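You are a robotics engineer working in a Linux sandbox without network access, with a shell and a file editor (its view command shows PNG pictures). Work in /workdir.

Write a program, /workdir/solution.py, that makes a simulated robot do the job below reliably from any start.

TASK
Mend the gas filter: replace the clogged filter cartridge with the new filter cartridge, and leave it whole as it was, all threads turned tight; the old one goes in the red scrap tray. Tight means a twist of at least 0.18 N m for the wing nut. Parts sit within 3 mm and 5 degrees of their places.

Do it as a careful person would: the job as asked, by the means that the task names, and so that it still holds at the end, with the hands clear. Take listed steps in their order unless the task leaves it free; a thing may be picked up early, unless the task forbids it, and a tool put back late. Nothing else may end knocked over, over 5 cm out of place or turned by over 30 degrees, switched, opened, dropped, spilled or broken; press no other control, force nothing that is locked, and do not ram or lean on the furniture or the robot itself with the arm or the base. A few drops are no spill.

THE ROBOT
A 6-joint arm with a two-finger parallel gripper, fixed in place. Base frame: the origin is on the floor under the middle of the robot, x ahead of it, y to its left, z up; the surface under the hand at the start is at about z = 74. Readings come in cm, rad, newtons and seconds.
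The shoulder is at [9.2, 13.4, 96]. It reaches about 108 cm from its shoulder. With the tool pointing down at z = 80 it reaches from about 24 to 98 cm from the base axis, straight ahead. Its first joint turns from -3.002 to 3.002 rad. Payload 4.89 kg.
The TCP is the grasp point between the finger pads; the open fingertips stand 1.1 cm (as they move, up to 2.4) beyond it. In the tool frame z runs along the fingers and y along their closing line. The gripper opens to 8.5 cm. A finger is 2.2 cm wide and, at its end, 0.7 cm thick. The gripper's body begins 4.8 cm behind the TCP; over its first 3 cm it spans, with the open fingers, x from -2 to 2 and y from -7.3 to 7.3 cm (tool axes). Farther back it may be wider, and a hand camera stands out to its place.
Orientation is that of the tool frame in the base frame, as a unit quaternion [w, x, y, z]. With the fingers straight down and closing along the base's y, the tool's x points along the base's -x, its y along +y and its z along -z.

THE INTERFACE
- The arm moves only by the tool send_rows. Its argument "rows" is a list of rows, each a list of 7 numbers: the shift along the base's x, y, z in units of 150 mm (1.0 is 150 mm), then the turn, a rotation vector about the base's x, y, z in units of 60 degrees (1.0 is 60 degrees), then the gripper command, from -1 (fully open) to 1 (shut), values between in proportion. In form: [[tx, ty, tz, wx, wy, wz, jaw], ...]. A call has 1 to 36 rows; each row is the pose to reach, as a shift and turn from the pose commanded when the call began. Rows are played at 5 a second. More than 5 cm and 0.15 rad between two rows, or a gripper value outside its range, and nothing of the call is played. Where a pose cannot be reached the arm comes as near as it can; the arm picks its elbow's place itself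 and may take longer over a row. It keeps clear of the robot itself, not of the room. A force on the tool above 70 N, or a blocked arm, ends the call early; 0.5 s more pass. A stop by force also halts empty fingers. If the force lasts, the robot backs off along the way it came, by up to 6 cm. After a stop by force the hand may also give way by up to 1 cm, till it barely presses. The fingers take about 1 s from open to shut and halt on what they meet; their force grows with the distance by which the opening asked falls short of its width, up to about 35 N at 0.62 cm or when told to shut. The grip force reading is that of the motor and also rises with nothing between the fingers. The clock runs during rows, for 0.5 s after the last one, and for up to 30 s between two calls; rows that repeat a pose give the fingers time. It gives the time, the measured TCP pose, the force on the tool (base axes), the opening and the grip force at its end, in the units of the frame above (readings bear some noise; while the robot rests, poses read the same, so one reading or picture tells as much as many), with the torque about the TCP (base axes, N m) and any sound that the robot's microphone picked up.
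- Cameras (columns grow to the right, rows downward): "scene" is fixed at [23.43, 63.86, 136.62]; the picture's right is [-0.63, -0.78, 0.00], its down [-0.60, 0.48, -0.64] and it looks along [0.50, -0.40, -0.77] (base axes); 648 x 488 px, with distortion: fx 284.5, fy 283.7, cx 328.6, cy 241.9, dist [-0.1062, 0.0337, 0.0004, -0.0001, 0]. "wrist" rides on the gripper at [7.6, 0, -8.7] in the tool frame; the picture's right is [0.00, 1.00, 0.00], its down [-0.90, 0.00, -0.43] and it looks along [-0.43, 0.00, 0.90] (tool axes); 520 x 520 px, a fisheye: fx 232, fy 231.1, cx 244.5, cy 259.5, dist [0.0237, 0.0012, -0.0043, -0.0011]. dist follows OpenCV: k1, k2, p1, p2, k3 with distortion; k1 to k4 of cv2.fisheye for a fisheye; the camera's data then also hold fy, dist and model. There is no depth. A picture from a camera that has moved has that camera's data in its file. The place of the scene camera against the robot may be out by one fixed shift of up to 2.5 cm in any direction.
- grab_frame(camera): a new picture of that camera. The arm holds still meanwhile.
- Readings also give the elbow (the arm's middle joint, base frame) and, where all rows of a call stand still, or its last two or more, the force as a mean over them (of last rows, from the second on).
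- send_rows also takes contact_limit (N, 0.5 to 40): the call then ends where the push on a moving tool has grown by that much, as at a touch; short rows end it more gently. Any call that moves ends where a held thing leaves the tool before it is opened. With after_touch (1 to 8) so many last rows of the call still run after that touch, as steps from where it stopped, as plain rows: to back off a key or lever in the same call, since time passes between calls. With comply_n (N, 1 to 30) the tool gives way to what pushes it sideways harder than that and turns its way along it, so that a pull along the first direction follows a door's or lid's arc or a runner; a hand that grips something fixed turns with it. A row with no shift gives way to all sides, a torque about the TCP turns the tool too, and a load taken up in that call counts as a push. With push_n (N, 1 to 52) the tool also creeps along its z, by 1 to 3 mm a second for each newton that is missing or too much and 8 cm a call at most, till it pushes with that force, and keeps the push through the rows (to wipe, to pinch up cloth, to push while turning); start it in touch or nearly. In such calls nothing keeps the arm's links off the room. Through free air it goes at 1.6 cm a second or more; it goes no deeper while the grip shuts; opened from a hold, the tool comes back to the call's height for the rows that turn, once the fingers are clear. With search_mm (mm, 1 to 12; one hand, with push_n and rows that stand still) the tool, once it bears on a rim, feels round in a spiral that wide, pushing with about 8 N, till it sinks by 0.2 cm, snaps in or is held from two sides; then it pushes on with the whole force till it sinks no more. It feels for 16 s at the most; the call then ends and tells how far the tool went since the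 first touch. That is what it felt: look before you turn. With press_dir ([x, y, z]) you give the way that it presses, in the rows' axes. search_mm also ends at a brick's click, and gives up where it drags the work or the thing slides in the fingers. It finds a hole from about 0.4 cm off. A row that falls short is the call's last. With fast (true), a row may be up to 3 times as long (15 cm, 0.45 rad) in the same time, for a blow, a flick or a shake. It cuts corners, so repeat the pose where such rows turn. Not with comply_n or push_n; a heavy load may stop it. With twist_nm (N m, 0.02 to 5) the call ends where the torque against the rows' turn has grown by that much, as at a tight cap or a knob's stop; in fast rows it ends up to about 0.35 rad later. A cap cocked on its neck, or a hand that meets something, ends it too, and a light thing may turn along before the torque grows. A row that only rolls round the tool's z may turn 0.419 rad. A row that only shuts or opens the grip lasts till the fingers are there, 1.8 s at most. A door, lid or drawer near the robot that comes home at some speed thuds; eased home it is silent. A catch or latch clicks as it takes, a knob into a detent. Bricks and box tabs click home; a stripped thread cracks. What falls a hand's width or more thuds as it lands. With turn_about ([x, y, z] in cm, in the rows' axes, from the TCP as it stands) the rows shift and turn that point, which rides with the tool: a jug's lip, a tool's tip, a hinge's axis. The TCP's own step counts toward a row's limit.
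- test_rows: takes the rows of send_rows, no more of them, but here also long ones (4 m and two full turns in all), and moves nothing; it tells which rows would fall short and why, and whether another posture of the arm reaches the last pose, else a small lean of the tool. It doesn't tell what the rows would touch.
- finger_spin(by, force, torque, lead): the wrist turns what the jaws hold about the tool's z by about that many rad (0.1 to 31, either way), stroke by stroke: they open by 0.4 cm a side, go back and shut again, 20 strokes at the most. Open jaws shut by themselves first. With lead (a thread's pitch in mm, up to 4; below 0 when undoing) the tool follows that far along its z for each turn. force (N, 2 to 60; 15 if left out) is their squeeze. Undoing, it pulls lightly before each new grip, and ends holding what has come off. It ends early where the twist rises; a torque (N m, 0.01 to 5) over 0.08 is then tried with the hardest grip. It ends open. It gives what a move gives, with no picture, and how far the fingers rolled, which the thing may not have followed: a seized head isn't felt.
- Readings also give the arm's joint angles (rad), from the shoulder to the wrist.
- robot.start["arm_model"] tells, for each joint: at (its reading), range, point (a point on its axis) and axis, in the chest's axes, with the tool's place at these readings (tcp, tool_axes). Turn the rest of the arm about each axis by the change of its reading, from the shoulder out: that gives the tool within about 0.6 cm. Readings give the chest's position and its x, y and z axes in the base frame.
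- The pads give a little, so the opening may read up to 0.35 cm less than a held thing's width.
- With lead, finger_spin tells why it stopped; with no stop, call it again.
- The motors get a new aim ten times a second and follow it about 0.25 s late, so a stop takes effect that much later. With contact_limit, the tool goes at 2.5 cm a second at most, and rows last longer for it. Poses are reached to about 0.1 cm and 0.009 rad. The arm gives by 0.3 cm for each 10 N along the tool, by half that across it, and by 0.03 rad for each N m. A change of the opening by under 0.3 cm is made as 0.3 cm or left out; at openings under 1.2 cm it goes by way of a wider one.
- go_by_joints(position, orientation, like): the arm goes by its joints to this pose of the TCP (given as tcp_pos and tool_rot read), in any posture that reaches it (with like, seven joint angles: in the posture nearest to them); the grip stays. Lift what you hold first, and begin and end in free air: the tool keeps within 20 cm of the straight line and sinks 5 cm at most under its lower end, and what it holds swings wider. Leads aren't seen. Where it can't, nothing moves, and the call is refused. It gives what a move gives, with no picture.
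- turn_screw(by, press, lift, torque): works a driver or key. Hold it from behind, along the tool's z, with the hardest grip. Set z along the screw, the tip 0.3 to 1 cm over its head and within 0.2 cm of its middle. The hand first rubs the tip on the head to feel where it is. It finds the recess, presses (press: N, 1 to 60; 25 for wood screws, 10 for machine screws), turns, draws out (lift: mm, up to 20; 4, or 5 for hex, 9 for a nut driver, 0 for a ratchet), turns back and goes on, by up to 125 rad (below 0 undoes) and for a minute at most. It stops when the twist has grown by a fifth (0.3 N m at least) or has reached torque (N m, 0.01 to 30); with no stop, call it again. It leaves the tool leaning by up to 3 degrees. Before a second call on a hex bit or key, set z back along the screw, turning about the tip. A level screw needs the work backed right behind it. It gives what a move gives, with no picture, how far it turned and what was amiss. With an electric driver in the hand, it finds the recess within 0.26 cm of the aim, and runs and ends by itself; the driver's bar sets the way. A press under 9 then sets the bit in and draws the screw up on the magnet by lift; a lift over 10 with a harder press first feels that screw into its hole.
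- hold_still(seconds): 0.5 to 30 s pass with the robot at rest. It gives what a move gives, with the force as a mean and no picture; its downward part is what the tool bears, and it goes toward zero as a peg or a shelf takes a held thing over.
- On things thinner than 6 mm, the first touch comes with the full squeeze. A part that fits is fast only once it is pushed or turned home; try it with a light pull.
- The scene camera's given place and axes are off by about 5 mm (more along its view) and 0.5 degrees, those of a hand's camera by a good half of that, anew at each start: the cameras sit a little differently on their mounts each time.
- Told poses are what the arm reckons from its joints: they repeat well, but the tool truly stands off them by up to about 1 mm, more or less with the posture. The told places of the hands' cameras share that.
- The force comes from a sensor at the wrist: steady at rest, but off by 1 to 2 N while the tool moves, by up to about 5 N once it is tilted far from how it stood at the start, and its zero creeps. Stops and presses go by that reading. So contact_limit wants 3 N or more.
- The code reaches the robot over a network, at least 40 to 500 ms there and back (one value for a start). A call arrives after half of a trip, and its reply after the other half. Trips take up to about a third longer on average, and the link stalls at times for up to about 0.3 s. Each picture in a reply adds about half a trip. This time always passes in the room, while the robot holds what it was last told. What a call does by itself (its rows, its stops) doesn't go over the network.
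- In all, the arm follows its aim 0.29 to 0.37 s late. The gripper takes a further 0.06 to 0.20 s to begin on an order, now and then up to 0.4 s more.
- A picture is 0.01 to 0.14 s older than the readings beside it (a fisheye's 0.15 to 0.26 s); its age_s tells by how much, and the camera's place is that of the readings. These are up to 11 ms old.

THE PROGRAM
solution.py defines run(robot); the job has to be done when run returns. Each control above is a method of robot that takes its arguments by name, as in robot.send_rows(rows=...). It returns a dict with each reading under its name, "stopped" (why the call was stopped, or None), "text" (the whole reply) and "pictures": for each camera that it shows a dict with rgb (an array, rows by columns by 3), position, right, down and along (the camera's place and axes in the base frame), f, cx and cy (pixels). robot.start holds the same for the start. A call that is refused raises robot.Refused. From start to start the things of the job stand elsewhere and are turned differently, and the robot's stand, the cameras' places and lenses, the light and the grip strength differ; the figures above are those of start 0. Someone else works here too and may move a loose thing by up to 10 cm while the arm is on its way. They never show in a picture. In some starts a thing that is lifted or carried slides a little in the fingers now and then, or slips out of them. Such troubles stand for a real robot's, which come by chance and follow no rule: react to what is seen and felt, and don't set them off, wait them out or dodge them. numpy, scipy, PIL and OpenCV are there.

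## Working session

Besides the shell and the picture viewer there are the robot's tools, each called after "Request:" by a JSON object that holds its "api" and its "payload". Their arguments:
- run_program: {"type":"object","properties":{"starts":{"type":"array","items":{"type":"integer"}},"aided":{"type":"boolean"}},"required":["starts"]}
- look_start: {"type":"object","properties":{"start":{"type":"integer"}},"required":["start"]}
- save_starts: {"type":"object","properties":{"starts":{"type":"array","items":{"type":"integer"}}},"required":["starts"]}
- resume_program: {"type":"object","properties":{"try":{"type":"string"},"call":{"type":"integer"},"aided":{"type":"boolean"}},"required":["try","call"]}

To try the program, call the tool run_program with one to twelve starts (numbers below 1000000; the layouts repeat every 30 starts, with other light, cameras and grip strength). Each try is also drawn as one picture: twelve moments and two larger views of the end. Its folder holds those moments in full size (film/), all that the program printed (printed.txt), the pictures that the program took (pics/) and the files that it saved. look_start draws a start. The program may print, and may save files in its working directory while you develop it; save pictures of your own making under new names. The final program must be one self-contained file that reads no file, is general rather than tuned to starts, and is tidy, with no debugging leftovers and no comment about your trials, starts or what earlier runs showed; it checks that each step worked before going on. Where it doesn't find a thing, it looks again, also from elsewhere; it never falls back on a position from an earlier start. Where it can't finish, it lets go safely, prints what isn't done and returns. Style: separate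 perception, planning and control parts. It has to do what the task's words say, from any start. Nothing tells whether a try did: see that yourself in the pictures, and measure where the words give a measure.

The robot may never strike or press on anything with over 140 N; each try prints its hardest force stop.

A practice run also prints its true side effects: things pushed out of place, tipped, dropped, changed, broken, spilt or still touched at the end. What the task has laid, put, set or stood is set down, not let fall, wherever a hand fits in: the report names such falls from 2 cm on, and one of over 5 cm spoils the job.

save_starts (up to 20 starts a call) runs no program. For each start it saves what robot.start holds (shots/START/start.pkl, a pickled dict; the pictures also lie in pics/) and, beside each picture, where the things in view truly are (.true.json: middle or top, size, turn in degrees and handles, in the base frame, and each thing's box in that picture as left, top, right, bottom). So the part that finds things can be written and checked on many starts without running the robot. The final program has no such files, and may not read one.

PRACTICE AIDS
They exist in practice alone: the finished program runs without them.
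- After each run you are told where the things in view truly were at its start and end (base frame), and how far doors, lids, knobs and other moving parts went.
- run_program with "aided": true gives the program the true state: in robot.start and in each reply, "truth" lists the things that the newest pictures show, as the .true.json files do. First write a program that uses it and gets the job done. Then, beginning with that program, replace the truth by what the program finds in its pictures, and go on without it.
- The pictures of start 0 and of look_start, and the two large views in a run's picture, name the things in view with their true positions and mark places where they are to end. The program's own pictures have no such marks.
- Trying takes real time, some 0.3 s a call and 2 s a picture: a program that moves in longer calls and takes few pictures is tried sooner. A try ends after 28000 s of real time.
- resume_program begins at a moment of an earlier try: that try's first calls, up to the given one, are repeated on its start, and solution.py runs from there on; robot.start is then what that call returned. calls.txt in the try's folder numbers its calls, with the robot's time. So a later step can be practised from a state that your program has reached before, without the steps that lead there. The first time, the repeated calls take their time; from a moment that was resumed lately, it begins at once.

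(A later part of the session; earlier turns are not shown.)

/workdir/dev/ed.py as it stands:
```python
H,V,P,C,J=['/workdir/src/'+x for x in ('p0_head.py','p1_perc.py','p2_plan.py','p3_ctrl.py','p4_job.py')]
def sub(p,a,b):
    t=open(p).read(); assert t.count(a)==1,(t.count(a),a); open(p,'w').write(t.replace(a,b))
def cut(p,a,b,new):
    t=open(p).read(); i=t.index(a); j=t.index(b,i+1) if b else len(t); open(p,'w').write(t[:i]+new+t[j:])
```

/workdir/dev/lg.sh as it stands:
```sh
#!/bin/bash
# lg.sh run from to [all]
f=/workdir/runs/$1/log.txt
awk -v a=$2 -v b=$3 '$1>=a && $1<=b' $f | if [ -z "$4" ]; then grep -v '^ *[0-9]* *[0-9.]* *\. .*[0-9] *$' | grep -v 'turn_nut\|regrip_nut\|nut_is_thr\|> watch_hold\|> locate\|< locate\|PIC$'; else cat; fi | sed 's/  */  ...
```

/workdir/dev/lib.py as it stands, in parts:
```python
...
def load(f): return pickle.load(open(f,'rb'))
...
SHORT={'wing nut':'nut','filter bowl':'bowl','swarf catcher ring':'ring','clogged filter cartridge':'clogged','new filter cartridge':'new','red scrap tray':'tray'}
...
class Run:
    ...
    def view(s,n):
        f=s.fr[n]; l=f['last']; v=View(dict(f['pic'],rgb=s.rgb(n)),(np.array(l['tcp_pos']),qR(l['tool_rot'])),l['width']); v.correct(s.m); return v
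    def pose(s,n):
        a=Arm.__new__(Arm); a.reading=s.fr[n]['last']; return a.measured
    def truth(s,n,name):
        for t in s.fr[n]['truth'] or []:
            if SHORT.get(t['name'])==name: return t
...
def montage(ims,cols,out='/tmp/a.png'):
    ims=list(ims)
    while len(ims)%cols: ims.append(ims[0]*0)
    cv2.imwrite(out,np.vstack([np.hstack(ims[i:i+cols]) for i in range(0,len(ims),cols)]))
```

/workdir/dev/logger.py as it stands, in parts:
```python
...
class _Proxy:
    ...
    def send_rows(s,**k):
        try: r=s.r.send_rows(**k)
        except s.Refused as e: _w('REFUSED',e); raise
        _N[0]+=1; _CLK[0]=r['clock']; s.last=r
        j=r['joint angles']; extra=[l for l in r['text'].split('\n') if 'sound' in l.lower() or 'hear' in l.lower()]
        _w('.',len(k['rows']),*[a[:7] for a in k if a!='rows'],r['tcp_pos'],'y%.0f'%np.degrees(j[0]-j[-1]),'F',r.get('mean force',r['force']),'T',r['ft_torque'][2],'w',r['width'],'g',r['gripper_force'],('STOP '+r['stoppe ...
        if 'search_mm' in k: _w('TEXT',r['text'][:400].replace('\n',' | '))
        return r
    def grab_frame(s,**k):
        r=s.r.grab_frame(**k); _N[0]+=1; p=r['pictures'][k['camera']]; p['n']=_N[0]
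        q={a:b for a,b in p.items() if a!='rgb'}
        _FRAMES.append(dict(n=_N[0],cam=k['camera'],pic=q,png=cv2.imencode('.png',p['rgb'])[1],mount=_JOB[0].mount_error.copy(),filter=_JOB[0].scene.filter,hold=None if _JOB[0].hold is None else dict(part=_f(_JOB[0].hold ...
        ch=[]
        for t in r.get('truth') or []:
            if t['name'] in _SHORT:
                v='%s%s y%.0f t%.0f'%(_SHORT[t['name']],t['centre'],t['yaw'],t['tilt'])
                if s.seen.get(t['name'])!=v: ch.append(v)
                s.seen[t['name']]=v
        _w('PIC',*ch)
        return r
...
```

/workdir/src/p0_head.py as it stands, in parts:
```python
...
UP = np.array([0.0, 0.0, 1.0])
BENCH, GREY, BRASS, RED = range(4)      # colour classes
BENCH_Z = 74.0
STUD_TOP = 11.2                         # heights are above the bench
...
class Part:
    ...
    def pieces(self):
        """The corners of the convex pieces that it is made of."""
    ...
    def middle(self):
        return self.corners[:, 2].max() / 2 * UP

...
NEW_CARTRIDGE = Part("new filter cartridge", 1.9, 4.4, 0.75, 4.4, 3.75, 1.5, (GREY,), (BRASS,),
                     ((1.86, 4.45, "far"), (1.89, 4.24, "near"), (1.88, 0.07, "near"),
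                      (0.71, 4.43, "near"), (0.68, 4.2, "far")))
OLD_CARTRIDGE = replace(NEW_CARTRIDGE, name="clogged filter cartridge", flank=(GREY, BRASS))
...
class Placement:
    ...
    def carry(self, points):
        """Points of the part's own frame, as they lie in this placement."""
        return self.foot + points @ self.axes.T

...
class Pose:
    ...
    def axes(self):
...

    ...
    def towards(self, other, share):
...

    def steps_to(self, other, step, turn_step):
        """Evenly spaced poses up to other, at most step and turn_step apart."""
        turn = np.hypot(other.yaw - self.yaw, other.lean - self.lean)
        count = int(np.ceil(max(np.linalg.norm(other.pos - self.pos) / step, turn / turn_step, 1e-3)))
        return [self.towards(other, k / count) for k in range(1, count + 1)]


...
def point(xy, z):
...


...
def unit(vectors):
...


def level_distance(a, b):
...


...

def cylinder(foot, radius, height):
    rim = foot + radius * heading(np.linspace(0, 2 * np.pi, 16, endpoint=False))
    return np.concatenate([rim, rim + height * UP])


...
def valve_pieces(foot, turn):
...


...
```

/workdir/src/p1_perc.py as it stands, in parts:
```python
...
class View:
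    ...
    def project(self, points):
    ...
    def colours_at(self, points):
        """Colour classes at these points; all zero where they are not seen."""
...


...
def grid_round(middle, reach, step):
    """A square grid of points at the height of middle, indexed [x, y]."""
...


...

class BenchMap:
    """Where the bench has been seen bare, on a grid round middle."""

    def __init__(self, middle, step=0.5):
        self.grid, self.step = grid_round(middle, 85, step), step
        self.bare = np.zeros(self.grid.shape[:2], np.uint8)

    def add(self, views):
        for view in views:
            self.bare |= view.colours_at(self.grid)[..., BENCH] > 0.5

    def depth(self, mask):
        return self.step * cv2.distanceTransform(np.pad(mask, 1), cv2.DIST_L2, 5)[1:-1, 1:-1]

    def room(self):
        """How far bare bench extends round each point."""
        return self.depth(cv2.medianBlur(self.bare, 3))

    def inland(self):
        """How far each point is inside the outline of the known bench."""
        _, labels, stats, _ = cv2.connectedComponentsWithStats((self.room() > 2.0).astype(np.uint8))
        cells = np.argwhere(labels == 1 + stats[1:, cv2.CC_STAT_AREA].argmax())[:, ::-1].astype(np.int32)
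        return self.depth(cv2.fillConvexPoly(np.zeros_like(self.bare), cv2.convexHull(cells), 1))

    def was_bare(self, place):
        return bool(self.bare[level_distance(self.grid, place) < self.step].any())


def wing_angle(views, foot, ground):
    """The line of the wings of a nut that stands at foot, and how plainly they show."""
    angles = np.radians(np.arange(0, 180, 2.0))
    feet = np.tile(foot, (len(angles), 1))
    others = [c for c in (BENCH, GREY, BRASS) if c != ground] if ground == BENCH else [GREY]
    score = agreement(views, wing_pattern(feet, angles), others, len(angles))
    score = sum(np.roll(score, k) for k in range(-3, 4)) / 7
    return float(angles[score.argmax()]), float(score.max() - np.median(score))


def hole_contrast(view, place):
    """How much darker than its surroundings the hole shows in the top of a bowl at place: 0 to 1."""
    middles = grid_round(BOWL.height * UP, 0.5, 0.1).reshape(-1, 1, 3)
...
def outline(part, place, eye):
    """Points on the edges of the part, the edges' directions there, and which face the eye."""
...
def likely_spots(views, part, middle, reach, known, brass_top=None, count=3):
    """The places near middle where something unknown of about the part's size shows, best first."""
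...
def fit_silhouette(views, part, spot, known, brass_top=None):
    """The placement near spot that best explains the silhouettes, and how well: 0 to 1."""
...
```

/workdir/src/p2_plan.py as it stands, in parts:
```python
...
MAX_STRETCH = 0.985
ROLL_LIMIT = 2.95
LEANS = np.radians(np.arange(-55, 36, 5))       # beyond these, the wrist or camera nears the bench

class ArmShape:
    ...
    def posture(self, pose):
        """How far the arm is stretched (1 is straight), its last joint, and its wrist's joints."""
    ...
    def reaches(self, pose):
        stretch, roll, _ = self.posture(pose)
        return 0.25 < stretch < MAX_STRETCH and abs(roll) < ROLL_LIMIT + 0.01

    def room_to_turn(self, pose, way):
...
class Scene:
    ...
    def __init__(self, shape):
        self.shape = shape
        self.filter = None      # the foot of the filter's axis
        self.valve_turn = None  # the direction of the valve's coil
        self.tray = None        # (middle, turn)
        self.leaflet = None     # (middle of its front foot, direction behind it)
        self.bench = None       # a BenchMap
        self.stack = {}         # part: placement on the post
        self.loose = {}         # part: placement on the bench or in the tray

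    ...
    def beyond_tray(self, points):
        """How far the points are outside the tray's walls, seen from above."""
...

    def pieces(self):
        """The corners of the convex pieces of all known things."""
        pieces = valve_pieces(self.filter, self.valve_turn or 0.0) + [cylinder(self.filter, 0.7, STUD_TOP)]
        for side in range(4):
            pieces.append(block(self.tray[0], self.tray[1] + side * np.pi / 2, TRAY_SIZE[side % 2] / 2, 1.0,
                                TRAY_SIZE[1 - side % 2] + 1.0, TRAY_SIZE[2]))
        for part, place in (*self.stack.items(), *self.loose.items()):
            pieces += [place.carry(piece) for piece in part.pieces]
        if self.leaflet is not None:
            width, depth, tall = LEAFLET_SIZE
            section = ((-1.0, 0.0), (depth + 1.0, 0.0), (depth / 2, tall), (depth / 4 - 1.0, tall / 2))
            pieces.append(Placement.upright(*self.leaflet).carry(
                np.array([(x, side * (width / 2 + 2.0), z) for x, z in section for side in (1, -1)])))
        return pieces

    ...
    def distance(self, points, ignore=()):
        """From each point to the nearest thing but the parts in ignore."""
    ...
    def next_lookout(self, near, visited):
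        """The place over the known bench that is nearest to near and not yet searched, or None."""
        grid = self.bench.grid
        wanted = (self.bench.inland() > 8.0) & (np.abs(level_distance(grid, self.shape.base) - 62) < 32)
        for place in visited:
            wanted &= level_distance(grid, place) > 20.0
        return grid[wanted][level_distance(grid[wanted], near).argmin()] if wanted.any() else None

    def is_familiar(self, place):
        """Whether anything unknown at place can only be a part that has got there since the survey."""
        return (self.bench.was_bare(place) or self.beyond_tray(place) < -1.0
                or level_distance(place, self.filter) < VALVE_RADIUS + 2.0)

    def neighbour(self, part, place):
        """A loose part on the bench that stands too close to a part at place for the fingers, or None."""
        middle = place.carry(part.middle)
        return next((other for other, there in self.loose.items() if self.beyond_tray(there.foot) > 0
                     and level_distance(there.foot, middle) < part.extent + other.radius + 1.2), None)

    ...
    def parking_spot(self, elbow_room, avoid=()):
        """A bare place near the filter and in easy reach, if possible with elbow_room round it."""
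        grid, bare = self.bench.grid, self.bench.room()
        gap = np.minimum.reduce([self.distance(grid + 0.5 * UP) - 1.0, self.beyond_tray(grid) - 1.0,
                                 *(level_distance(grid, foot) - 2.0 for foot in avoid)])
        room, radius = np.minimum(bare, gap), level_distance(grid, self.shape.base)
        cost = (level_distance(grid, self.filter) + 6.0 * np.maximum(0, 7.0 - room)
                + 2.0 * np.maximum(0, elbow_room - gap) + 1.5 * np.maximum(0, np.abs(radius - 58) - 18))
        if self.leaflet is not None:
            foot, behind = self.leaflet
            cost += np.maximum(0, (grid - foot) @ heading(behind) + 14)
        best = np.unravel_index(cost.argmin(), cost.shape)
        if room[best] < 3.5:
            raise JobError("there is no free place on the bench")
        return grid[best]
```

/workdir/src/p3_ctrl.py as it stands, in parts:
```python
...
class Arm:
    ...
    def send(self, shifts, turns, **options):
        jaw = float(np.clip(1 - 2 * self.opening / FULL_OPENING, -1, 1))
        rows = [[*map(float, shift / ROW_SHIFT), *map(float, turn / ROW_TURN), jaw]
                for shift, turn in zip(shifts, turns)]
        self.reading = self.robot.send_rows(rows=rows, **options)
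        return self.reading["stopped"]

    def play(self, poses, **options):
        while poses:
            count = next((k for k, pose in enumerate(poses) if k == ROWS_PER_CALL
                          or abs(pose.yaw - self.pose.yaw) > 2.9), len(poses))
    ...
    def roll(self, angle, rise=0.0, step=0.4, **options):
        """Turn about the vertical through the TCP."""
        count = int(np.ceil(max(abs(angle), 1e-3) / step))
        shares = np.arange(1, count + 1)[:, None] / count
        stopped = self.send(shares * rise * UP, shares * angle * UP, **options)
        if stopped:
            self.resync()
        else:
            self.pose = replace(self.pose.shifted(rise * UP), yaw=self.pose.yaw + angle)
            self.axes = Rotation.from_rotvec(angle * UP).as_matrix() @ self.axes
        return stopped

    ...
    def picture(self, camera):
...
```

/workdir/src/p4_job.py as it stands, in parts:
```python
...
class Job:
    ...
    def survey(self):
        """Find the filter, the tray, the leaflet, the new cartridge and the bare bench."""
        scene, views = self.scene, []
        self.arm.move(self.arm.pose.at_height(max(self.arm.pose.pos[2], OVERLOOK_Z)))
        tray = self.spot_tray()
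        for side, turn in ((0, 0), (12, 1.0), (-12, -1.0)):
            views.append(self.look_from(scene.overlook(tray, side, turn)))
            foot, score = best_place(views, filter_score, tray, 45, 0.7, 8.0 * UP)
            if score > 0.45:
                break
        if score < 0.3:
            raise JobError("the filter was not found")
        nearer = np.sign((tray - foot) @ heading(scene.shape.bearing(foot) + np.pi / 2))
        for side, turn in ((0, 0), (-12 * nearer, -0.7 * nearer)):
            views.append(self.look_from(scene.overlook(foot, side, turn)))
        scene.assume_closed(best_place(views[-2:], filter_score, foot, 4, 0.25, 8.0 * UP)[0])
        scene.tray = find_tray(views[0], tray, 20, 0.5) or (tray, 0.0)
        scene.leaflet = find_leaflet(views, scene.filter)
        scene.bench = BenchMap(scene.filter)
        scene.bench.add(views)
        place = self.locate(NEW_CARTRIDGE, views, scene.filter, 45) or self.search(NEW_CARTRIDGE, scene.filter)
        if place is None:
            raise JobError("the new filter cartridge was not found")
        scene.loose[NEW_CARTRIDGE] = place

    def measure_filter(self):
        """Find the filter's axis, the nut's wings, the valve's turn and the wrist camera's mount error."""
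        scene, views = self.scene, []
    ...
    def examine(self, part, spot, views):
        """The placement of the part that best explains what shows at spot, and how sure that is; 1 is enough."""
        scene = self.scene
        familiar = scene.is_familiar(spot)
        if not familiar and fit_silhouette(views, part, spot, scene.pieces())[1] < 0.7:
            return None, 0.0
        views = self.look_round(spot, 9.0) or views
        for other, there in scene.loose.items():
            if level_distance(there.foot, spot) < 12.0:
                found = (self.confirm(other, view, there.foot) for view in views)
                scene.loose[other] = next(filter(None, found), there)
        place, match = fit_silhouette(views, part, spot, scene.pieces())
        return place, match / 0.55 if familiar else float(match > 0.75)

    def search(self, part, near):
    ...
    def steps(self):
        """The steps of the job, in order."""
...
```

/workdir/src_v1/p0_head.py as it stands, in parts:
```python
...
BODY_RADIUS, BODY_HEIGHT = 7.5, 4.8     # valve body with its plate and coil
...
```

```bash
cd /workdir && grep -n 'INJECT\|> fetch\|! fetch\|PIC.*clogged\|< search' runs/020_start20/log.txt | sed 's/  */ /g; s/^[0-9]*: *//' | awk '$1>100' | cut -c1-150 | head -48
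```

```text
105 185.9 INJECT
127 225.2 < search Pl([49.46 46.63 74.00] w130)
151 273.6 PIC bowl[59.4, 45.0, 89.6] y-90 t0 clogged[59.5, 45.0, 80.6] y-90 t0
164 299.5 INJECT
186 340.5 < search Pl([51.85 39.40 74.00] w0)
196 357.4 INJECT
212 385.3 < search Pl([50.80 39.54 74.00] w0)
233 424.3 PIC ring[44.0, 35.1, 74.5] y-97 t0 clogged[59.5, 45.0, 80.6] y-91 t0
235 429.0 PIC clogged[59.5, 45.1, 88.9] y-91 t0
235 429.0 INJECT
241 439.2 PIC clogged[23.5, 42.4, 75.9] y174 t90
347 662.6 < search Pl([60.01 20.01 76.64] w145 t48 h46)
347 662.6 > fetch clogged Pl([60.01 20.01 76.64] w145 t48 h46)
352 675.0 ! fetch PartLost 
409 789.6 < search Pl([89.07 -3.75 80.27] w22 t110 h-64)
409 789.6 > fetch clogged Pl([89.07 -3.75 80.27] w22 t110 h-64)
411 796.7 ! fetch PartLost 
422 817.8 < search Pl([104.00 -1.75 77.04] w17 t98 h-73)
422 817.8 > fetch clogged Pl([104.00 -1.75 77.04] w17 t98 h-73)
424 823.6 ! fetch PartLost 
439 852.5 < search Pl([92.73 -14.76 78.78] w131 t99 h40)
439 852.5 > fetch clogged Pl([92.73 -14.76 78.78] w131 t99 h40)
441 859.6 ! fetch PartLost 
456 887.1 < search Pl([97.71 -9.96 79.09] w-177 t57 h105)
456 887.1 > fetch clogged Pl([97.71 -9.96 79.09] w-177 t57 h105)
458 891.8 ! fetch PartLost 
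473 916.4 < search Pl([94.83 -6.36 80.25] w145 t109 h50)
473 916.4 > fetch clogged Pl([94.83 -6.36 80.25] w145 t109 h50)
475 924.0 ! fetch PartLost 
480 930.0 < search Pl([94.00 -28.05 78.74] w78 t98 h-9)
480 930.0 > fetch clogged Pl([94.00 -28.05 78.74] w78 t98 h-9)
485 940.8 ! fetch PartLost 
500 970.2 < search Pl([95.97 -4.94 79.87] w-156 t68 h111)
500 970.2 > fetch clogged Pl([95.97 -4.94 79.87] w-156 t68 h111)
503 979.0 ! fetch PartLost 
520 1009.9 < search Pl([97.68 -26.57 74.00] w9)
537 1041.1 < search Pl([88.01 -3.01 80.37] w136 t109 h49)
537 1041.1 > fetch clogged Pl([88.01 -3.01 80.37] w136 t109 h49)
585 1150.0 < search Pl([36.83 41.19 79.12] w19 t75 h-72)
585 1150.0 > fetch clogged Pl([36.83 41.19 79.12] w19 t75 h-72)
590 1160.2 ! fetch PartLost 
597 1172.0 PIC clogged[-4.8, 38.7, 2.0] y11 t90
605 1187.7 < search Pl([33.14 40.50 74.00] w-10)
634 1243.2 < search Pl([36.75 40.24 74.00] w26)
705 1385.2 < search Pl([37.17 46.31 79.01] w17 t80 h-73)
705 1385.2 > fetch clogged Pl([37.17 46.31 79.01] w17 t80 h-73)
707 1390.2 ! fetch PartLost 
734 1439.9 < search Pl([35.10 43.89 81.20] w51 t131 h-25)
```

```bash
cd /workdir && dev/lg.sh 020_start20 235 300 | grep -v 'confirm\|refine' | cut -c1-150 | head -40; cat dev/sv.py
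```

```text
 235 429.0 PIC clogged[59.5 45.1 88.9] y-91 t0
 235 429.0 = fit_height V235 clogged -> ([59.51 45.08 86.76],0.74)
 235 429.0 < watch_hold H([-0.06 -0.01 3.74] l-0.2 w130)
 235 429.0 > put_in_tray
 235 429.0 INJECT
 236 430.9 . 5 [58.83 37.78 93.4] y34 F [0.2 -0.3 0.0] T -0.01 w 4.93 g 0.1 heard: thud
 236 430.9 ! put_in_tray PartLost 
 236 430.9 > let_go
 236 430.9 > release
 239 434.9 > recover clogged
 239 434.9 > find clogged [58.83 37.78 93.40]
 239 434.9 > find_on_filter clogged
 241 439.2 PIC clogged[23.5 42.4 75.9] y174 t90
 245 448.2 = fit_on_post (V241,V243,V245) clogged -> (Pl([60.42 44.88 78.55] w0 t19 h180),0.41)
 245 448.2 > search clogged [58.83 37.78 93.40]
 251 459.5 = likely_spots (V247,V249,V251) clogged -> ([61.20 30.80 74.00])
 251 459.5 > examine clogged [61.20 30.80 74.00] (V247,V249,V251)
 257 470.7 = fit_silhouette (V253,V255,V257) clogged -> (Pl([61.60 29.20 74.00] w23),0.34)
 257 470.7 < examine (Pl([61.60 29.20 74.00] w23),0.61)
 263 481.8 = likely_spots (V259,V261,V263) clogged -> ([61.20 31.00 74.00])
 269 493.4 = likely_spots (V265,V267,V269) clogged -> ()
 275 505.2 = likely_spots (V271,V273,V275) clogged -> ()
 281 519.8 = likely_spots (V277,V279,V281) clogged -> ([61.70 30.90 74.00])
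 287 532.3 = likely_spots (V283,V285,V287) clogged -> ([61.70 29.70 74.00],[54.50 23.50 74.00])
 287 532.3 > examine clogged [54.50 23.50 74.00] (V283,V285,V287)
 293 543.4 = fit_silhouette (V289,V291,V293) clogged -> (Pl([53.99 22.85 74.00] w0),0.16)
 293 543.4 < examine (Pl([53.99 22.85 74.00] w0),0.28)
 299 555.2 = likely_spots (V295,V297,V299) clogged -> ([62.40 20.20 74.00],[61.40 30.60 74.00])
 299 555.2 > examine clogged [62.40 20.20 74.00] (V295,V297,V299)
from lib import *
# sv.py run x y reach part frames...
R=Run(sys.argv[1]); c=np.array([float(sys.argv[2]),float(sys.argv[3]),74.]); reach=float(sys.argv[4]); P=PARTS[sys.argv[5]]; ns=list(map(int,sys.argv[6:])); ims=[];ev=[]
for n in ns:
    v=R.view(n); T=TopView(v,c+0.8*P.radius*UP,reach,reach/240,[k.astype(float) for k in R.fr[n]['known']])
    im=sample(v.picture['rgb'][:,:,::-1].copy(),v.project(T.grid)); ims.append((255*(im/255.)**0.7).astype(np.uint8))
    ev.append(np.repeat((127+127*T.evidence).astype(np.uint8)[...,None],3,2))
print(R.truth(ns[0],sys.argv[5])); montage(ims+ev,len(ns))
```

View /workdir/runs/020_start20/film/00.png

```text
The path /workdir/runs/020_start20/film/00.png does not exist. Please provide a valid path.
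```

```bash
cd /workdir && ls runs/020_start20/film | head -3; PYTHONPATH=dev python - <<'P'
from lib import *
R=Run('020_start20')
ims=[]
for n in R.fr:
    t=R.truth(n,'clogged')
    if t and 236<n<600 and len(ims)<6 and n in (241,) or (t and 300<n<600 and len(ims)<4):
        print(n,t['centre'],t['tilt']); 
        v=R.view(n); im=v.picture['rgb'][:,:,::-1].copy(); cv2.circle(im,tuple(map(int,v.project(np.array(t['centre'])))),18,(0,0,255),1); ims.append(im)
for n in (281,283):
    v=R.view(n); im=v.picture['rgb'][:,:,::-1].copy(); ims.append(im)
montage(ims[:3],3)
P
```

```text
00_0s.png
01_48s.png
02_105s.pngTraceback (most recent call last):
  File "<stdin>", line 1, in <module>
  File "/workdir/dev/lib.py", line 2, in <module>
    for _f in sorted(glob.glob('/workdir/src/p*.py')): exec(compile(open(_f).read(),_f,'exec'))
                                                       ~~~~^^^^^^^^^^^^^^^^^^^^^^^^^^^^^^^^^^^^
  File "/workdir/src/p0_head.py", line 15, in <module>
    import cv2
ModuleNotFoundError: No module named 'cv2'
```

View /tmp/a.png

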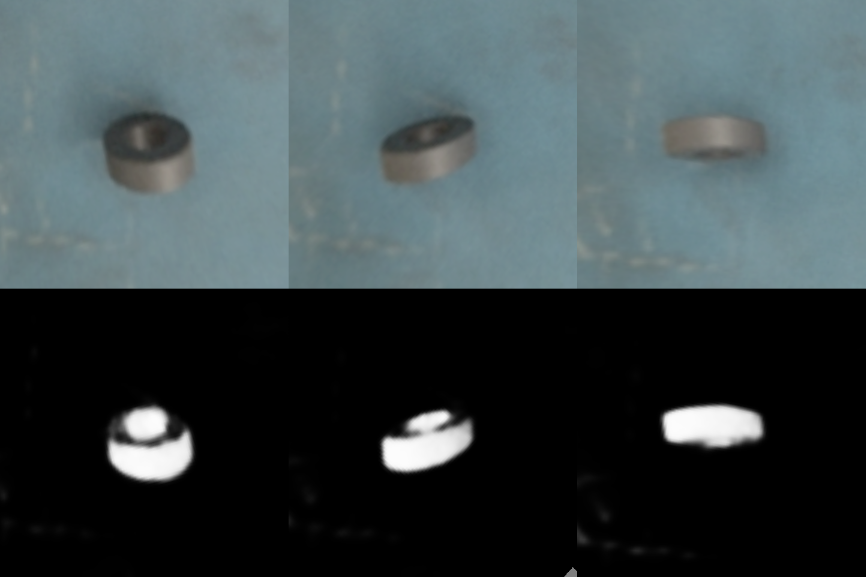

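```bash
cd /workdir && cat > dev/py <<'E'
#!/bin/bash
PYTHONPATH=/workdir/dev:$PYTHONPATH exec python "$@"
E
chmod +x dev/py; dev/py - <<'P'
from lib import *
R=Run('020_start20')
ims=[]
for n in R.fr:
    t=R.truth(n,'clogged')
    if t and 236<n<600:
        print(n,t['centre'],t['tilt'],end='; ')
        v=R.view(n); im=v.picture['rgb'][:,:,::-1].copy(); cv2.circle(im,tuple(map(int,v.project(np.array(t['centre'])))),18,(0,0,255),1); ims.append(im)
montage([ims[0],ims[len(ims)//2],ims[-2]],3)
P
```

```text
241 [23.5, 42.4, 75.9] 90; 243 [23.5, 42.4, 75.9] 90; 245 [23.5, 42.4, 75.9] 90; 247 [23.5, 42.4, 75.9] 90; 249 [23.5, 42.4, 75.9] 90; 251 [23.5, 42.4, 75.9] 90; 259 [23.5, 42.4, 75.9] 90; 261 [23.5, 42.4, 75.9] 90; 263 [23.5, 42.4, 75.9] 90; 265 [23.5, 42.4, 75.9] 90; 267 [23.5, 42.4, 75.9] 90; 271 [23.5, 42.4, 75.9] 90; 273 [23.5, 42.4, 75.9] 90; 275 [23.5, 42.4, 75.9] 90; 277 [23.5, 42.4, 75.9] 90; 283 [23.5, 42.4, 75.9] 90; 285 [23.5, 42.4, 75.9] 90; 287 [23.5, 42.4, 75.9] 90; 299 [23.5, 42.4, 75.9] 90; 307 [23.5, 42.4, 75.9] 90; 309 [23.5, 42.4, 75.9] 90; 311 [23.5, 42.4, 75.9] 90; 313 [23.5, 42.4, 75.9] 90; 315 [23.5, 42.4, 75.9] 90; 317 [23.5, 42.4, 75.9] 90; 325 [23.5, 42.4, 75.9] 90; 327 [23.5, 42.4, 75.9] 90; 331 [23.5, 42.4, 75.9] 90; 341 [23.5, 42.4, 75.9] 90; 343 [23.5, 42.4, 75.9] 90; 347 [23.5, 42.4, 75.9] 90; 357 [23.5, 42.4, 75.9] 90; 359 [23.5, 42.4, 75.9] 90; 361 [23.5, 42.4, 75.9] 90; 375 [23.5, 42.4, 75.9] 90; 377 [23.5, 42.4, 75.9] 90; 379 [23.5, 42.4, 75.9] 90; 381 [23.5, 42.4, 75.9] 90; 383 [23.5, 42.4, 75.9] 90; 385 [23.5, 42.4, 75.9] 90; 393 [23.5, 42.4, 75.9] 90; 395 [23.5, 42.4, 75.9] 90; 397 [23.5, 42.4, 75.9] 90; 405 [23.5, 42.4, 75.9] 90; 416 [23.5, 42.4, 75.9] 90; 429 [23.5, 42.4, 75.9] 90; 439 [23.5, 42.4, 75.9] 90; 450 [23.5, 42.4,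 75.9] 90; 473 [23.5, 42.4, 75.9] 90; 490 [23.5, 42.4, 75.9] 90; 500 [23.5, 42.4, 75.9] 90; 512 [23.5, 42.4, 75.9] 90; 514 [23.5, 42.4, 75.9] 90; 527 [23.5, 42.4, 75.9] 90; 537 [23.5, 42.4, 75.9] 90; 557 [23.5, 42.4, 75.9] 90; 559 [23.5, 42.4, 75.9] 90; 561 [23.5, 42.4, 75.9] 90; 563 [23.5, 42.4, 75.9] 90; 565 [23.5, 42.4, 75.9] 90; 567 [23.5, 42.4, 75.9] 90; 569 [23.5, 42.4, 75.9] 90; 571 [23.5, 42.4, 75.9] 90; 573 [23.5, 42.4, 75.9] 90; 575 [23.5, 42.4, 75.9] 90; 577 [23.5, 42.4, 75.9] 90; 579 [23.5, 42.4, 75.9] 90; 581 [23.5, 42.4, 75.9] 90; 583 [23.5, 42.4, 75.9] 90; 585 [23.5, 42.4, 75.9] 90; 597 [-4.8, 38.7, 2.0] 90; 599 [-4.8, 38.7, 2.0] 90; 
```

View /tmp/a.png

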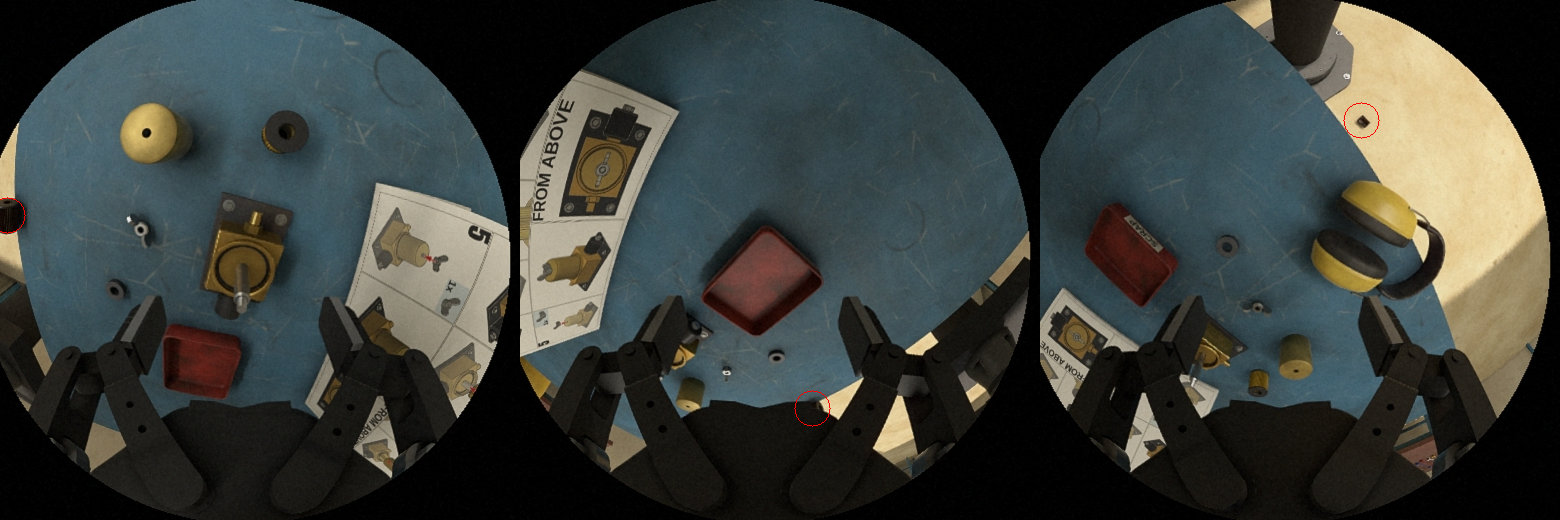

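```bash
cd /workdir && dev/py - <<'P'
from lib import *
for s in (11,13,18,20,22):
    R=Run('020_start%d'%s)
    B=BenchMap(R.filter); B.add([R.view(n) for n in list(R.fr)[:400:4] if R.fr[n]['cam']=='wrist'])
    cells=B.grid[B.inland()>0.4][:,:2].astype(np.float32); box=cv2.boxPoints(cv2.minAreaRect(cells))
    print(s,'filter',R.filter.round(1),'bench',box.round(0).tolist())
    seen={}
    for n,f in R.fr.items():
        for t in f['truth'] or []:
            if t['name'] in SHORT and level_distance(t['centre'],R.filter)>26 and t['name']!='red scrap tray':
                k=(SHORT[t['name']],tuple(np.round(t['centre'])))
                if k not in seen:
                    seen[k]=1; print('   ',n,k[0],t['centre'],t['tilt'],'inside by %.1f'%cv2.pointPolygonTest(box,tuple(map(float,t['centre'][:2])),True))
P
python - <<'P'
import json
d=json.load(open('/workdir/shots/20/pics/000_scene.true.json'))
for t in d['things']: print(t['name'],{k:v for k,v in t.items() if k in('centre','top','size','yaw')})
P
```

```text
11 filter [ 60.  -59.4  74. ] bench [[-25.0, -25.0], [-23.0, -112.0], [131.0, -107.0], [129.0, -21.0]]
    3 new [90.4, -58.1, 76.2] 0 inside by 36.2
    278 clogged [59.7, -28.8, 75.8] 90 inside by 6.0
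    295 clogged [59.7, -28.7, 82.9] 90 inside by 5.9
    325 clogged [33.0, -54.5, 83.5] 180 inside by 31.0
    333 clogged [33.0, -54.6, 76.6] 180 inside by 31.1
    343 new [90.4, -58.1, 83.5] 0 inside by 36.2
    349 new [104.7, -42.5, 75.9] 90 inside by 21.0
    1098 clogged [32.9, -52.5, 76.6] 180 inside by 29.0
13 filter [ 59.9 -64.5  74. ] bench [[-16.0, -112.0], [119.0, -112.0], [119.0, -30.0], [-16.0, -30.0]]
    147 nut [71.0, -39.0, 74.7] 119 inside by 9.0
    165 nut [71.0, -39.0, 81.6] 118 inside by 9.0
    265 ring [210.9, 39.1, 1.6] 90 inside by -114.7
18 filter [ 60.  -64.5  74. ] bench [[-15.0, -30.0], [-15.0, -112.0], [120.0, -112.0], [120.0, -30.0]]
20 filter [59.5 45.1 74. ] bench [[25.0, -38.0], [112.0, -38.0], [112.0, 112.0], [25.0, 112.0]]
    241 clogged [23.5, 42.4, 75.9] 90 inside by -1.0
    597 clogged [-4.8, 38.7, 2.0] 90 inside by -29.3
22 filter [59.5 45.  74. ] bench [[11.0, 114.0], [18.0, -42.0], [113.0, -38.0], [107.0, 118.0]]
    436 new [32.4, 51.1, 75.9] 90 inside by 18.6
    447 new [32.4, 51.2, 82.9] 90 inside by 18.6
    726 bowl [-15.2, 11.5, 7.2] 90 inside by -30.6
new filter cartridge {'centre': [59.7, 58.6, 76.2], 'size': [3.8, 3.8, 4.4], 'yaw': -86.0}
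filter bowl {'centre': [59.5, 45.0, 81.3], 'size': [5.4, 5.4, 5.9], 'yaw': -90.0}
wing nut {'centre': [59.5, 45.0, 85.4], 'size': [4.4, 1.8, 2.2], 'yaw': -90.0}
scrap {'top': [57.9, 25.1, 74.4], 'size': [13.4, 10.4], 'yaw': -87.0}
```

```bash
cd /workdir && cat > solution.py <<'E'
import numpy as np
def run(robot):
    p0=np.array(robot.start['tcp_pos'])
    def go(d,n,w=(0,0,0)):
        r=robot.send_rows(rows=[[*(np.array(d)*k/n/15),*(np.array(w)*k/n/1.047),-1] for k in range(1,n+1)])
        print(d,r['stopped'],r['tcp_pos'],r['tool_rot'],[k for k in r if k not in robot.start],[l for l in r['text'].split('\n') if ':' not in l[:22] or 'short' in l]); return r
    go([0,21,0],6); go([0,-21,0],6,(0,0,0.75)); go([-45,0,-12],14); go([10,0,0],4); go([80,0,0],24); go([-10,0,0],4)
E
```

```text
(no output)
```

Request:
{"api": "run_program", "payload": {"starts": [0], "aided": true}}

```text
start 0: the program ran to its end; ended at 15 s after 6 calls; force stops 0; side effects: none; picture: runs/021_start0/film.png
truly, at the start (base frame, cm): new filter cartridge middle [35.7, 69.8, 76.2], turned 162.0 degrees; filter bowl middle [54.5, 50.0, 81.3], turned -90.0 degrees; wing nut middle [54.5, 50.0, 85.4], turned -90.0 degrees; scrap top [53.9, 34.8, 74.4], turned -90.0 degrees; ear defenders middle [90.0, -2.0, 78.1], turned -60.0 degrees
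truly, at the end (base frame, cm): new filter cartridge middle [35.7, 69.8, 76.2], turned 162.0 degrees; filter bowl middle [54.5, 50.0, 81.3], turned -90.0 degrees; wing nut middle [54.5, 50.0, 85.4], turned -90.0 degrees; scrap top [53.9, 34.8, 74.4], turned -90.0 degrees; ear defenders middle [90.0, -2.0, 78.1], turned -60.0 degrees
[0, 21, 0] None [58.17, 22.33, 109.38] [0.0, 0.0, 1.0, -0.002] ["joints allow a turn about the tool's z of"] ["joints allow a turn about the tool's z of: [2.793, -3.142]"]
[0, -21, 0] None [58.15, 1.29, 109.33] [-0.001, -0.367, 0.93, 0.001] ["joints allow a turn about the tool's z of"] ["joints allow a turn about the tool's z of: [4.014, -1.92]"]
[-45, 0, -12] None [24.88, 1.29, 100.47] [0.0, -0.366, 0.931, 0.0] ['out of reach, approached as far as the arm can', "joints allow a turn about the tool's z of"] ["out of reach, approached as far as the arm can: row 11 (row 11: the arm would meet the robot's body; short by 2.1 cm and 0.0 rad)", "joints allow a turn about the tool's z of: [4.538, -1.571]"]
[10, 0, 0] None [34.85, 1.37, 100.43] [-0.002, -0.366, 0.931, 0.0] ["joints allow a turn about the tool's z of"] ["joints allow a turn about the tool's z of: [4.189, -1.745]"]
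[80, 0, 0] None [93.64, 1.27, 100.4] [0.002, -0.366, 0.931, 0.001] ['out of reach, approached as far as the arm can', "joints allow a turn about the tool's z of"] ['out of reach, approached as far as the arm can: row 18 (row 18: joint 3 at its end (1 is at the shoulder); short by 1.2 cm and 0.0 rad)', "joints allow a turn about the tool's z of: [3.84, -2.094]"]
[-10, 0, 0] None [83.62, 1.3, 100.41] [0.004, -0.366, 0.931, 0.0] ["joints allow a turn about the tool's z of"] ["joints allow a turn about the tool's z of: [3.84, -2.094]"]
```

```bash
cd /workdir && dev/py - <<'P'
from ed import *
# --- control
sub(C,'''        return self.reading["stopped"]

    def play(self, poses, **options):
        while poses:
''','''        return self.reading["stopped"] or ("out of reach" if "out of reach" in self.reading["text"] else None)

    def straighten(self):
        """Take out any sideways tilt that a stop has left the tool with."""
        tilt = Rotation.from_matrix(self.pose.axes @ self.axes.T).as_rotvec()
        if np.linalg.norm(tilt) > 0.02:
            shares = even_shares(np.linalg.norm(tilt) / 0.1)
            self.send(shares * np.zeros(3), shares * tilt)
            self.axes = self.pose.axes

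    def play(self, poses, **options):
        self.straighten()
        while poses:
''')
sub(C,'''        count = int(np.ceil(max(abs(angle), 1e-3) / step))
        shares = np.arange(1, count + 1)[:, None] / count
''','''        shares = even_shares(abs(angle) / step)
''')
sub(H,'''        count = int(np.ceil(max(np.linalg.norm(other.pos - self.pos) / step, turn / turn_step, 1e-3)))
        return [self.towards(other, k / count) for k in range(1, count + 1)]
''','''        shares = even_shares(max(np.linalg.norm(other.pos - self.pos) / step, turn / turn_step))
        return [self.towards(other, float(share)) for share in shares[:, 0]]
''')
sub(H,'''def cylinder(foot''','''def even_shares(steps):
    """A column of shares that rise evenly to 1, in at least so many steps."""
    count = max(1, int(np.ceil(steps)))
    return np.arange(1, count + 1)[:, None] / count


def cylinder(foot''')
# --- bench map
cut(V,'class BenchMap:','def wing_angle(','''class BenchMap:
    """Where the bench has been seen bare, on a grid round middle."""

    def __init__(self, middle, views, step=0.5):
        self.grid, self.step = grid_round(middle, 85, step), step
        self.bare = np.zeros(self.grid.shape[:2], np.uint8)
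        self.room = None        # how far bare bench extends round each point
        self.outline = None     # the corners of the known bench, anticlockwise
        self.add(views)
        self.first_room = self.room

    def add(self, views):
        for view in views:
            self.bare |= view.colours_at(self.grid)[..., BENCH] > 0.5
        padded = np.pad(cv2.medianBlur(self.bare, 3), 1)
        self.room = self.step * cv2.distanceTransform(padded, cv2.DIST_L2, 5)[1:-1, 1:-1]
        _, labels, stats, _ = cv2.connectedComponentsWithStats((self.room > 2.0).astype(np.uint8))
        cells = self.grid[labels == 1 + stats[1:, cv2.CC_STAT_AREA].argmax()][:, :2].astype(np.float32)
        corners = cv2.approxPolyDP(cv2.convexHull(cells), 0.7, True)[:, 0]
        self.outline = np.array([point(corner, BENCH_Z) for corner in corners])

    def edges(self):
        """For each edge of the known bench: a point on it, and unit vectors along it and outwards."""
        along = unit(np.roll(self.outline, -1, 0) - self.outline)
        outwards = np.cross(along, UP)
        return zip(self.outline + 2.0 * outwards, along, outwards)

    def inland(self, points):
        """How far the points are inside the edges."""
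        return np.min([(corner - points) @ outwards for corner, _, outwards in self.edges()], 0)

    def surroundings(self):
        """Flat pieces that cover what shows beyond the edges."""
        return [np.array([corner + a * along + b * outwards for a, b in product((-60, 200), (-0.5, 60))])
                for corner, along, outwards in self.edges()]

    def was_bare(self, place):
        """Whether the first views showed bare bench all round place."""
        return bool((self.first_room[level_distance(self.grid, place) < 1.5] > 3.0).any())


''')
# --- planning
sub(P,'ROLL_LIMIT = 2.95\n','BODY_RADIUS = 28.0              # the tool and wrist keep this far from the robot\'s axis\nROLL_LIMIT = 2.95\n')
sub(P,'''        stretch, roll, _ = self.posture(pose)
        return 0.25 < stretch < MAX_STRETCH and abs(roll) < ROLL_LIMIT + 0.01
''','''        stretch, roll, joints = self.posture(pose)
        return (stretch < MAX_STRETCH and abs(roll) < ROLL_LIMIT + 0.01
                and level_distance([pose.pos, joints[0]], self.base).min() > BODY_RADIUS)
''')
sub(P,'''        pieces = valve_pieces(self.filter, self.valve_turn or 0.0) + [cylinder(self.filter, 0.7, STUD_TOP)]
''','''        pieces = valve_pieces(self.filter, self.valve_turn or 0.0) + [cylinder(self.filter, 0.7, STUD_TOP)]
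        pieces += self.bench.surroundings()
''')
sub(P,"wanted = (self.bench.inland() > 8.0) & (np.abs(level_distance(grid, self.shape.base) - 62) < 32)","wanted = (self.bench.inland(grid) > 9.0) & (np.abs(level_distance(grid, self.shape.base) - 65) < 29)")
sub(P,"grid, bare = self.bench.grid, self.bench.room()","grid, bare = self.bench.grid, self.bench.room")
sub(P,'''    def neighbour(self''','''    def supports(self, part, place):
        """Whether a part could rest at place: on the bench, or else on the tray, the valve or another part."""
        underside = place.underside(part)
        touching = self.distance(place.carry(part.corners)).min() < 0.8
        return self.bench.inland(underside) > -0.5 and underside[2] < BENCH_Z + (5.5 if touching else 0.9)

    def neighbour(self''')
# --- job
sub(J,'''        scene.bench = BenchMap(scene.filter)
        scene.bench.add(views)
''','''        scene.bench = BenchMap(scene.filter, views)
''')
sub(J,'''        scene = self.scene
        familiar = scene.is_familiar(spot)
        if not familiar and fit_silhouette(views, part, spot, scene.pieces())[1] < 0.7:
            return None, 0.0
''','''        scene = self.scene
        if not scene.is_familiar(spot):
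            place, match = fit_silhouette(views, part, spot, scene.pieces())
            if match < 0.6 or not scene.supports(part, place):
                return None, 0.0
''')
sub(J,'''        return place, match / 0.55 if familiar else float(match > 0.75)
''','''        if not scene.supports(part, place):
            return None, 0.0
        return place, match / 0.55 if scene.is_familiar(place.underside(part)) else float(match > 0.75)
''')
P
sed -i "s/_w('.',len(k\['rows'\]),/_w('.',len(k['rows']),*(['SHORT'] if 'out of reach' in r['text'] else []),/" dev/logger.py
sed -i "s/known=None if _JOB\[0\].scene.filter is None/known=None if _JOB[0].scene.bench is None/" dev/logger.py
dev/py - <<'P'
from lib import *
R=Run('020_start20')
ws=[n for n in R.fr if R.fr[n]['cam']=='wrist']
t=time.time(); B=BenchMap(R.filter,[R.view(n) for n in ws[:4]]); print(time.time()-t, B.outline[:,:2].round(0).tolist(), B.inland(R.filter))
for l in R.log:
    if '= likely_spots' in l and 245<int(l.split()[0])<350:
        ns=list(map(int,re.findall(r'V(\d+)',l))); vs=[R.view(n) for n in ns]; B.add(vs)
        mid=point(np.mean([v.tool[0] for v in vs],0),74); known=[k.astype(float) for k in R.fr[ns[0]]['known']]+B.surroundings()
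        t=time.time(); sp=likely_spots(vs,OLD_CARTRIDGE,mid,22.0,known); print(ns,mid[:2].round(0),[(s[:2].round(1).tolist(),B.was_bare(s)) for s in sp],'%.1f'%(time.time()-t))
        for s in sp:
            if s[0]<30:
                pl,m=fit_silhouette(vs,OLD_CARTRIDGE,s,known); print('    ',pl.underside(OLD_CARTRIDGE).round(1),np.degrees(pl.tilt).round(),m,B.inland(pl.underside(OLD_CARTRIDGE)))
P
```

```text
0.2658414840698242 [[91.0, -22.0], [106.0, -1.0], [106.0, 5.0], [88.0, 69.0], [77.0, 88.0], [68.0, 96.0], [26.0, 113.0], [25.0, 4.0], [57.0, -22.0]] 35.689052984948766
[247, 249, 251] [59. 37.] [([61.1, 30.9], False)] 0.1
[259, 261, 263] [59. 37.] [([61.1, 30.9], False)] 0.1
[265, 267, 269] [54. 57.] [] 0.1
[271, 273, 275] [39. 42.] [([24.5, 42.3], False)] 0.1
     [24.  42.3 74. ] 0.0 0.3887470656879836 0.7763536200954123
[277, 279, 281] [77. 41.] [([61.6, 30.9], False), ([55.8, 23.9], False)] 0.1
[283, 285, 287] [54. 18.] [([61.6, 30.0], False), ([54.4, 23.6], False)] 0.1
[295, 297, 299] [74. 23.] [([62.3, 20.1], False), ([61.3, 30.7], False)] 0.1
[307, 309, 311] [35. 22.] [([24.2, 41.9], False)] 0.1
     [23.6 42.4 74. ] 0.0 0.3577984379787071 0.3370208383414858
[313, 315, 317] [35. 61.] [([24.2, 42.8], False)] 0.1
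     [23.7 42.2 74. ] 0.0 0.13958639172651155 0.405157227918497
[319, 321, 323] [68.  3.] [([87.9, -7.0], False), ([62.1, 20.2], False)] 0.1
[325, 327, 329] [41.  3.] [] 0.1
[331, 333, 335] [88.  9.] [([97.2, -0.6], False), ([103.4, -6.6], False)] 0.1
[343, 345, 347] [39. 79.] [] 0.1
```

```bash
cd /workdir && dev/py - <<'P'
from ed import *
sub(V,'''        self.add(views)
        self.first_room = self.room
''','''        self.add(views)
''')
cut(V,'''    def was_bare(self, place):''','def wing_angle(','\n')
sub(P,'''        self.bench = None       # a BenchMap
''','''        self.bench = None       # a BenchMap
        self.strange = None     # on its grid: where the survey showed neither bench nor a known thing
''')
cut(P,'    def is_familiar(self','    def supports(','''    def note_strange_things(self):
        grid = self.bench.grid
        self.strange = (self.bench.bare == 0) & (self.distance(grid) > 3.0) & (self.beyond_tray(grid) > 0)

    def is_familiar(self, place):
        """Whether anything unknown at place can only be a part that has got there since the survey."""
        near = level_distance(self.bench.grid, place) < 3.0
        return (self.strange[near] & (self.bench.inland(self.bench.grid[near]) > 1.0)).sum() < 0.1 * near.sum()

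''')
sub(J,'''        scene.bench = BenchMap(scene.filter, views)
''','''        scene.bench = BenchMap(scene.filter, views)
        scene.note_strange_things()
''')
sub(J,'''        scene.loose[NEW_CARTRIDGE] = place

''','''        scene.loose[NEW_CARTRIDGE] = place
        scene.note_strange_things()

''')
P
sed -n '/class BenchMap/,/^def wing_angle/p' src/p1_perc.py | tail -12; grep -n 'INJECT\|> fetch\|! fetch\|PIC.*ring\|< search' runs/020_start18/log.txt | sed 's/  */ /g; s/^[0-9]*: *//' | awk '$1>150' | cut -c1-130 | head -24
```

```text
    def inland(self, points):
        """How far the points are inside the edges."""
        return np.min([(corner - points) @ outwards for corner, _, outwards in self.edges()], 0)

    def surroundings(self):
        """Flat pieces that cover what shows beyond the edges."""
        return [np.array([corner + a * along + b * outwards for a, b in product((-60, 200), (-0.5, 60))])
                for corner, along, outwards in self.edges()]


def wing_angle(views, foot, ground):
151 287.3 < search Pl([57.85 -52.17 74.25] w165 t6 h45)
174 333.0 PIC ring[60.0, -64.5, 83.3] y-180 t0 bowl[60.0, -64.5, 89.6] y-180 t0 clogged[60.0, -64.5, 80.6] y-180 t0
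185 356.4 PIC ring[60.0, -64.5, 83.3] y180 t0 bowl[63.8, -44.1, 77.0] y-180 t0
187 359.5 PIC ring[60.0, -64.5, 87.2] y180 t0
187 359.5 INJECT
193 369.5 PIC ring[55.5, -45.9, 74.5] y-124 t180 nut[56.9, -52.6, 75.1] y-61 t0
209 402.6 < search Pl([55.48 -45.97 74.00] w9)
217 417.3 PIC ring[55.4, -45.9, 74.5] y-124 t180
219 421.7 PIC ring[55.5, -46.0, 81.8] y-124 t180
221 423.7 PIC ring[52.3, -43.6, 81.8] y-124 t180
232 449.3 INJECT
254 492.7 < search Pl([44.15 -59.80 74.00] w11)
254 492.7 > fetch clogged Pl([44.15 -59.80 74.00] w11)
279 553.3 < search Pl([42.89 -46.67 74.00] w-6)
309 605.2 INJECT
331 649.9 < search Pl([65.93 -51.95 74.00] w-14)
358 701.6 PIC new[60.0, -64.5, 80.6] y163 t180 ring[52.3, -43.6, 74.5] y-123 t180
360 706.0 PIC ring[52.4, -43.6, 81.8] y-123 t180
360 706.0 INJECT
368 722.3 PIC ring[46.3, -53.2, 75.4] y42 t90
430 850.4 < search Pl([39.92 -68.40 77.22] w169 t96 h80)
430 850.4 > fetch ring Pl([39.92 -68.40 77.22] w169 t96 h80)
432 857.9 ! fetch PartLost 
507 1011.9 < search Pl([13.72 -100.85 76.85] w121 t101 h32)
```

```bash
cd /workdir && dev/lg.sh 020_start18 366 400 | grep -v 'confirm\|refine' | cut -c1-150 | head -16; dev/py dev/sv.py 020_start18 46.3 -53.2 6 ring 368 370 372 374
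```

```text
 366 717.6 PIC new[60.0 -64.5 80.6] y161 t180
 368 722.3 PIC ring[46.3 -53.2 75.4] y42 t90
 370 726.9 = fit_on_post (V366,V368,V370) ring -> (Pl([60.07 -64.47 82.70] w0),0.54)
 370 726.9 > search ring [59.99 -64.52 89.16]
 376 738.5 = likely_spots (V372,V374,V376) ring -> ([48.85 -62.35 74.00],[46.05 -53.15 74.00])
 376 738.5 > examine ring [48.85 -62.35 74.00] (V372,V374,V376)
 382 750.5 = fit_silhouette (V378,V380,V382) ring -> (Pl([46.45 -62.39 75.75] w151 t111 h68),0.42)
 382 750.5 < examine (Pl([46.45 -62.39 75.75] w151 t111 h68),0.76)
 382 750.5 > examine ring [46.05 -53.15 74.00] (V372,V374,V376)
 388 762.5 = wing_angle (V384) -> (1.08,0.14)
 388 762.5 = wing_angle (V386) -> (2.37,0.04)
 388 762.5 = wing_angle (V388) -> (2.06,0.89)
 388 762.5 = fit_silhouette (V384,V386,V388) ring -> (Pl([45.90 -53.28 75.64] w49 t88 h-42),0.44)
 388 762.5 < examine (Pl([45.90 -53.28 75.64] w49 t88 h-42),0.80)
 394 775.2 = likely_spots (V390,V392,V394) ring -> ([48.65 -62.35 74.00],[46.25 -53.55 74.00])
 400 787.4 = likely_spots (V396,V398,V400) ring -> ([46.35 -53.95 74.00])
{'name': 'swarf catcher ring', 'centre': [46.3, -53.2, 75.4], 'size': [3.0, 3.0, 1.0], 'yaw': 42.0, 'tilt': 90, 'foot_top_z': [73.3, 77.6]}
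```

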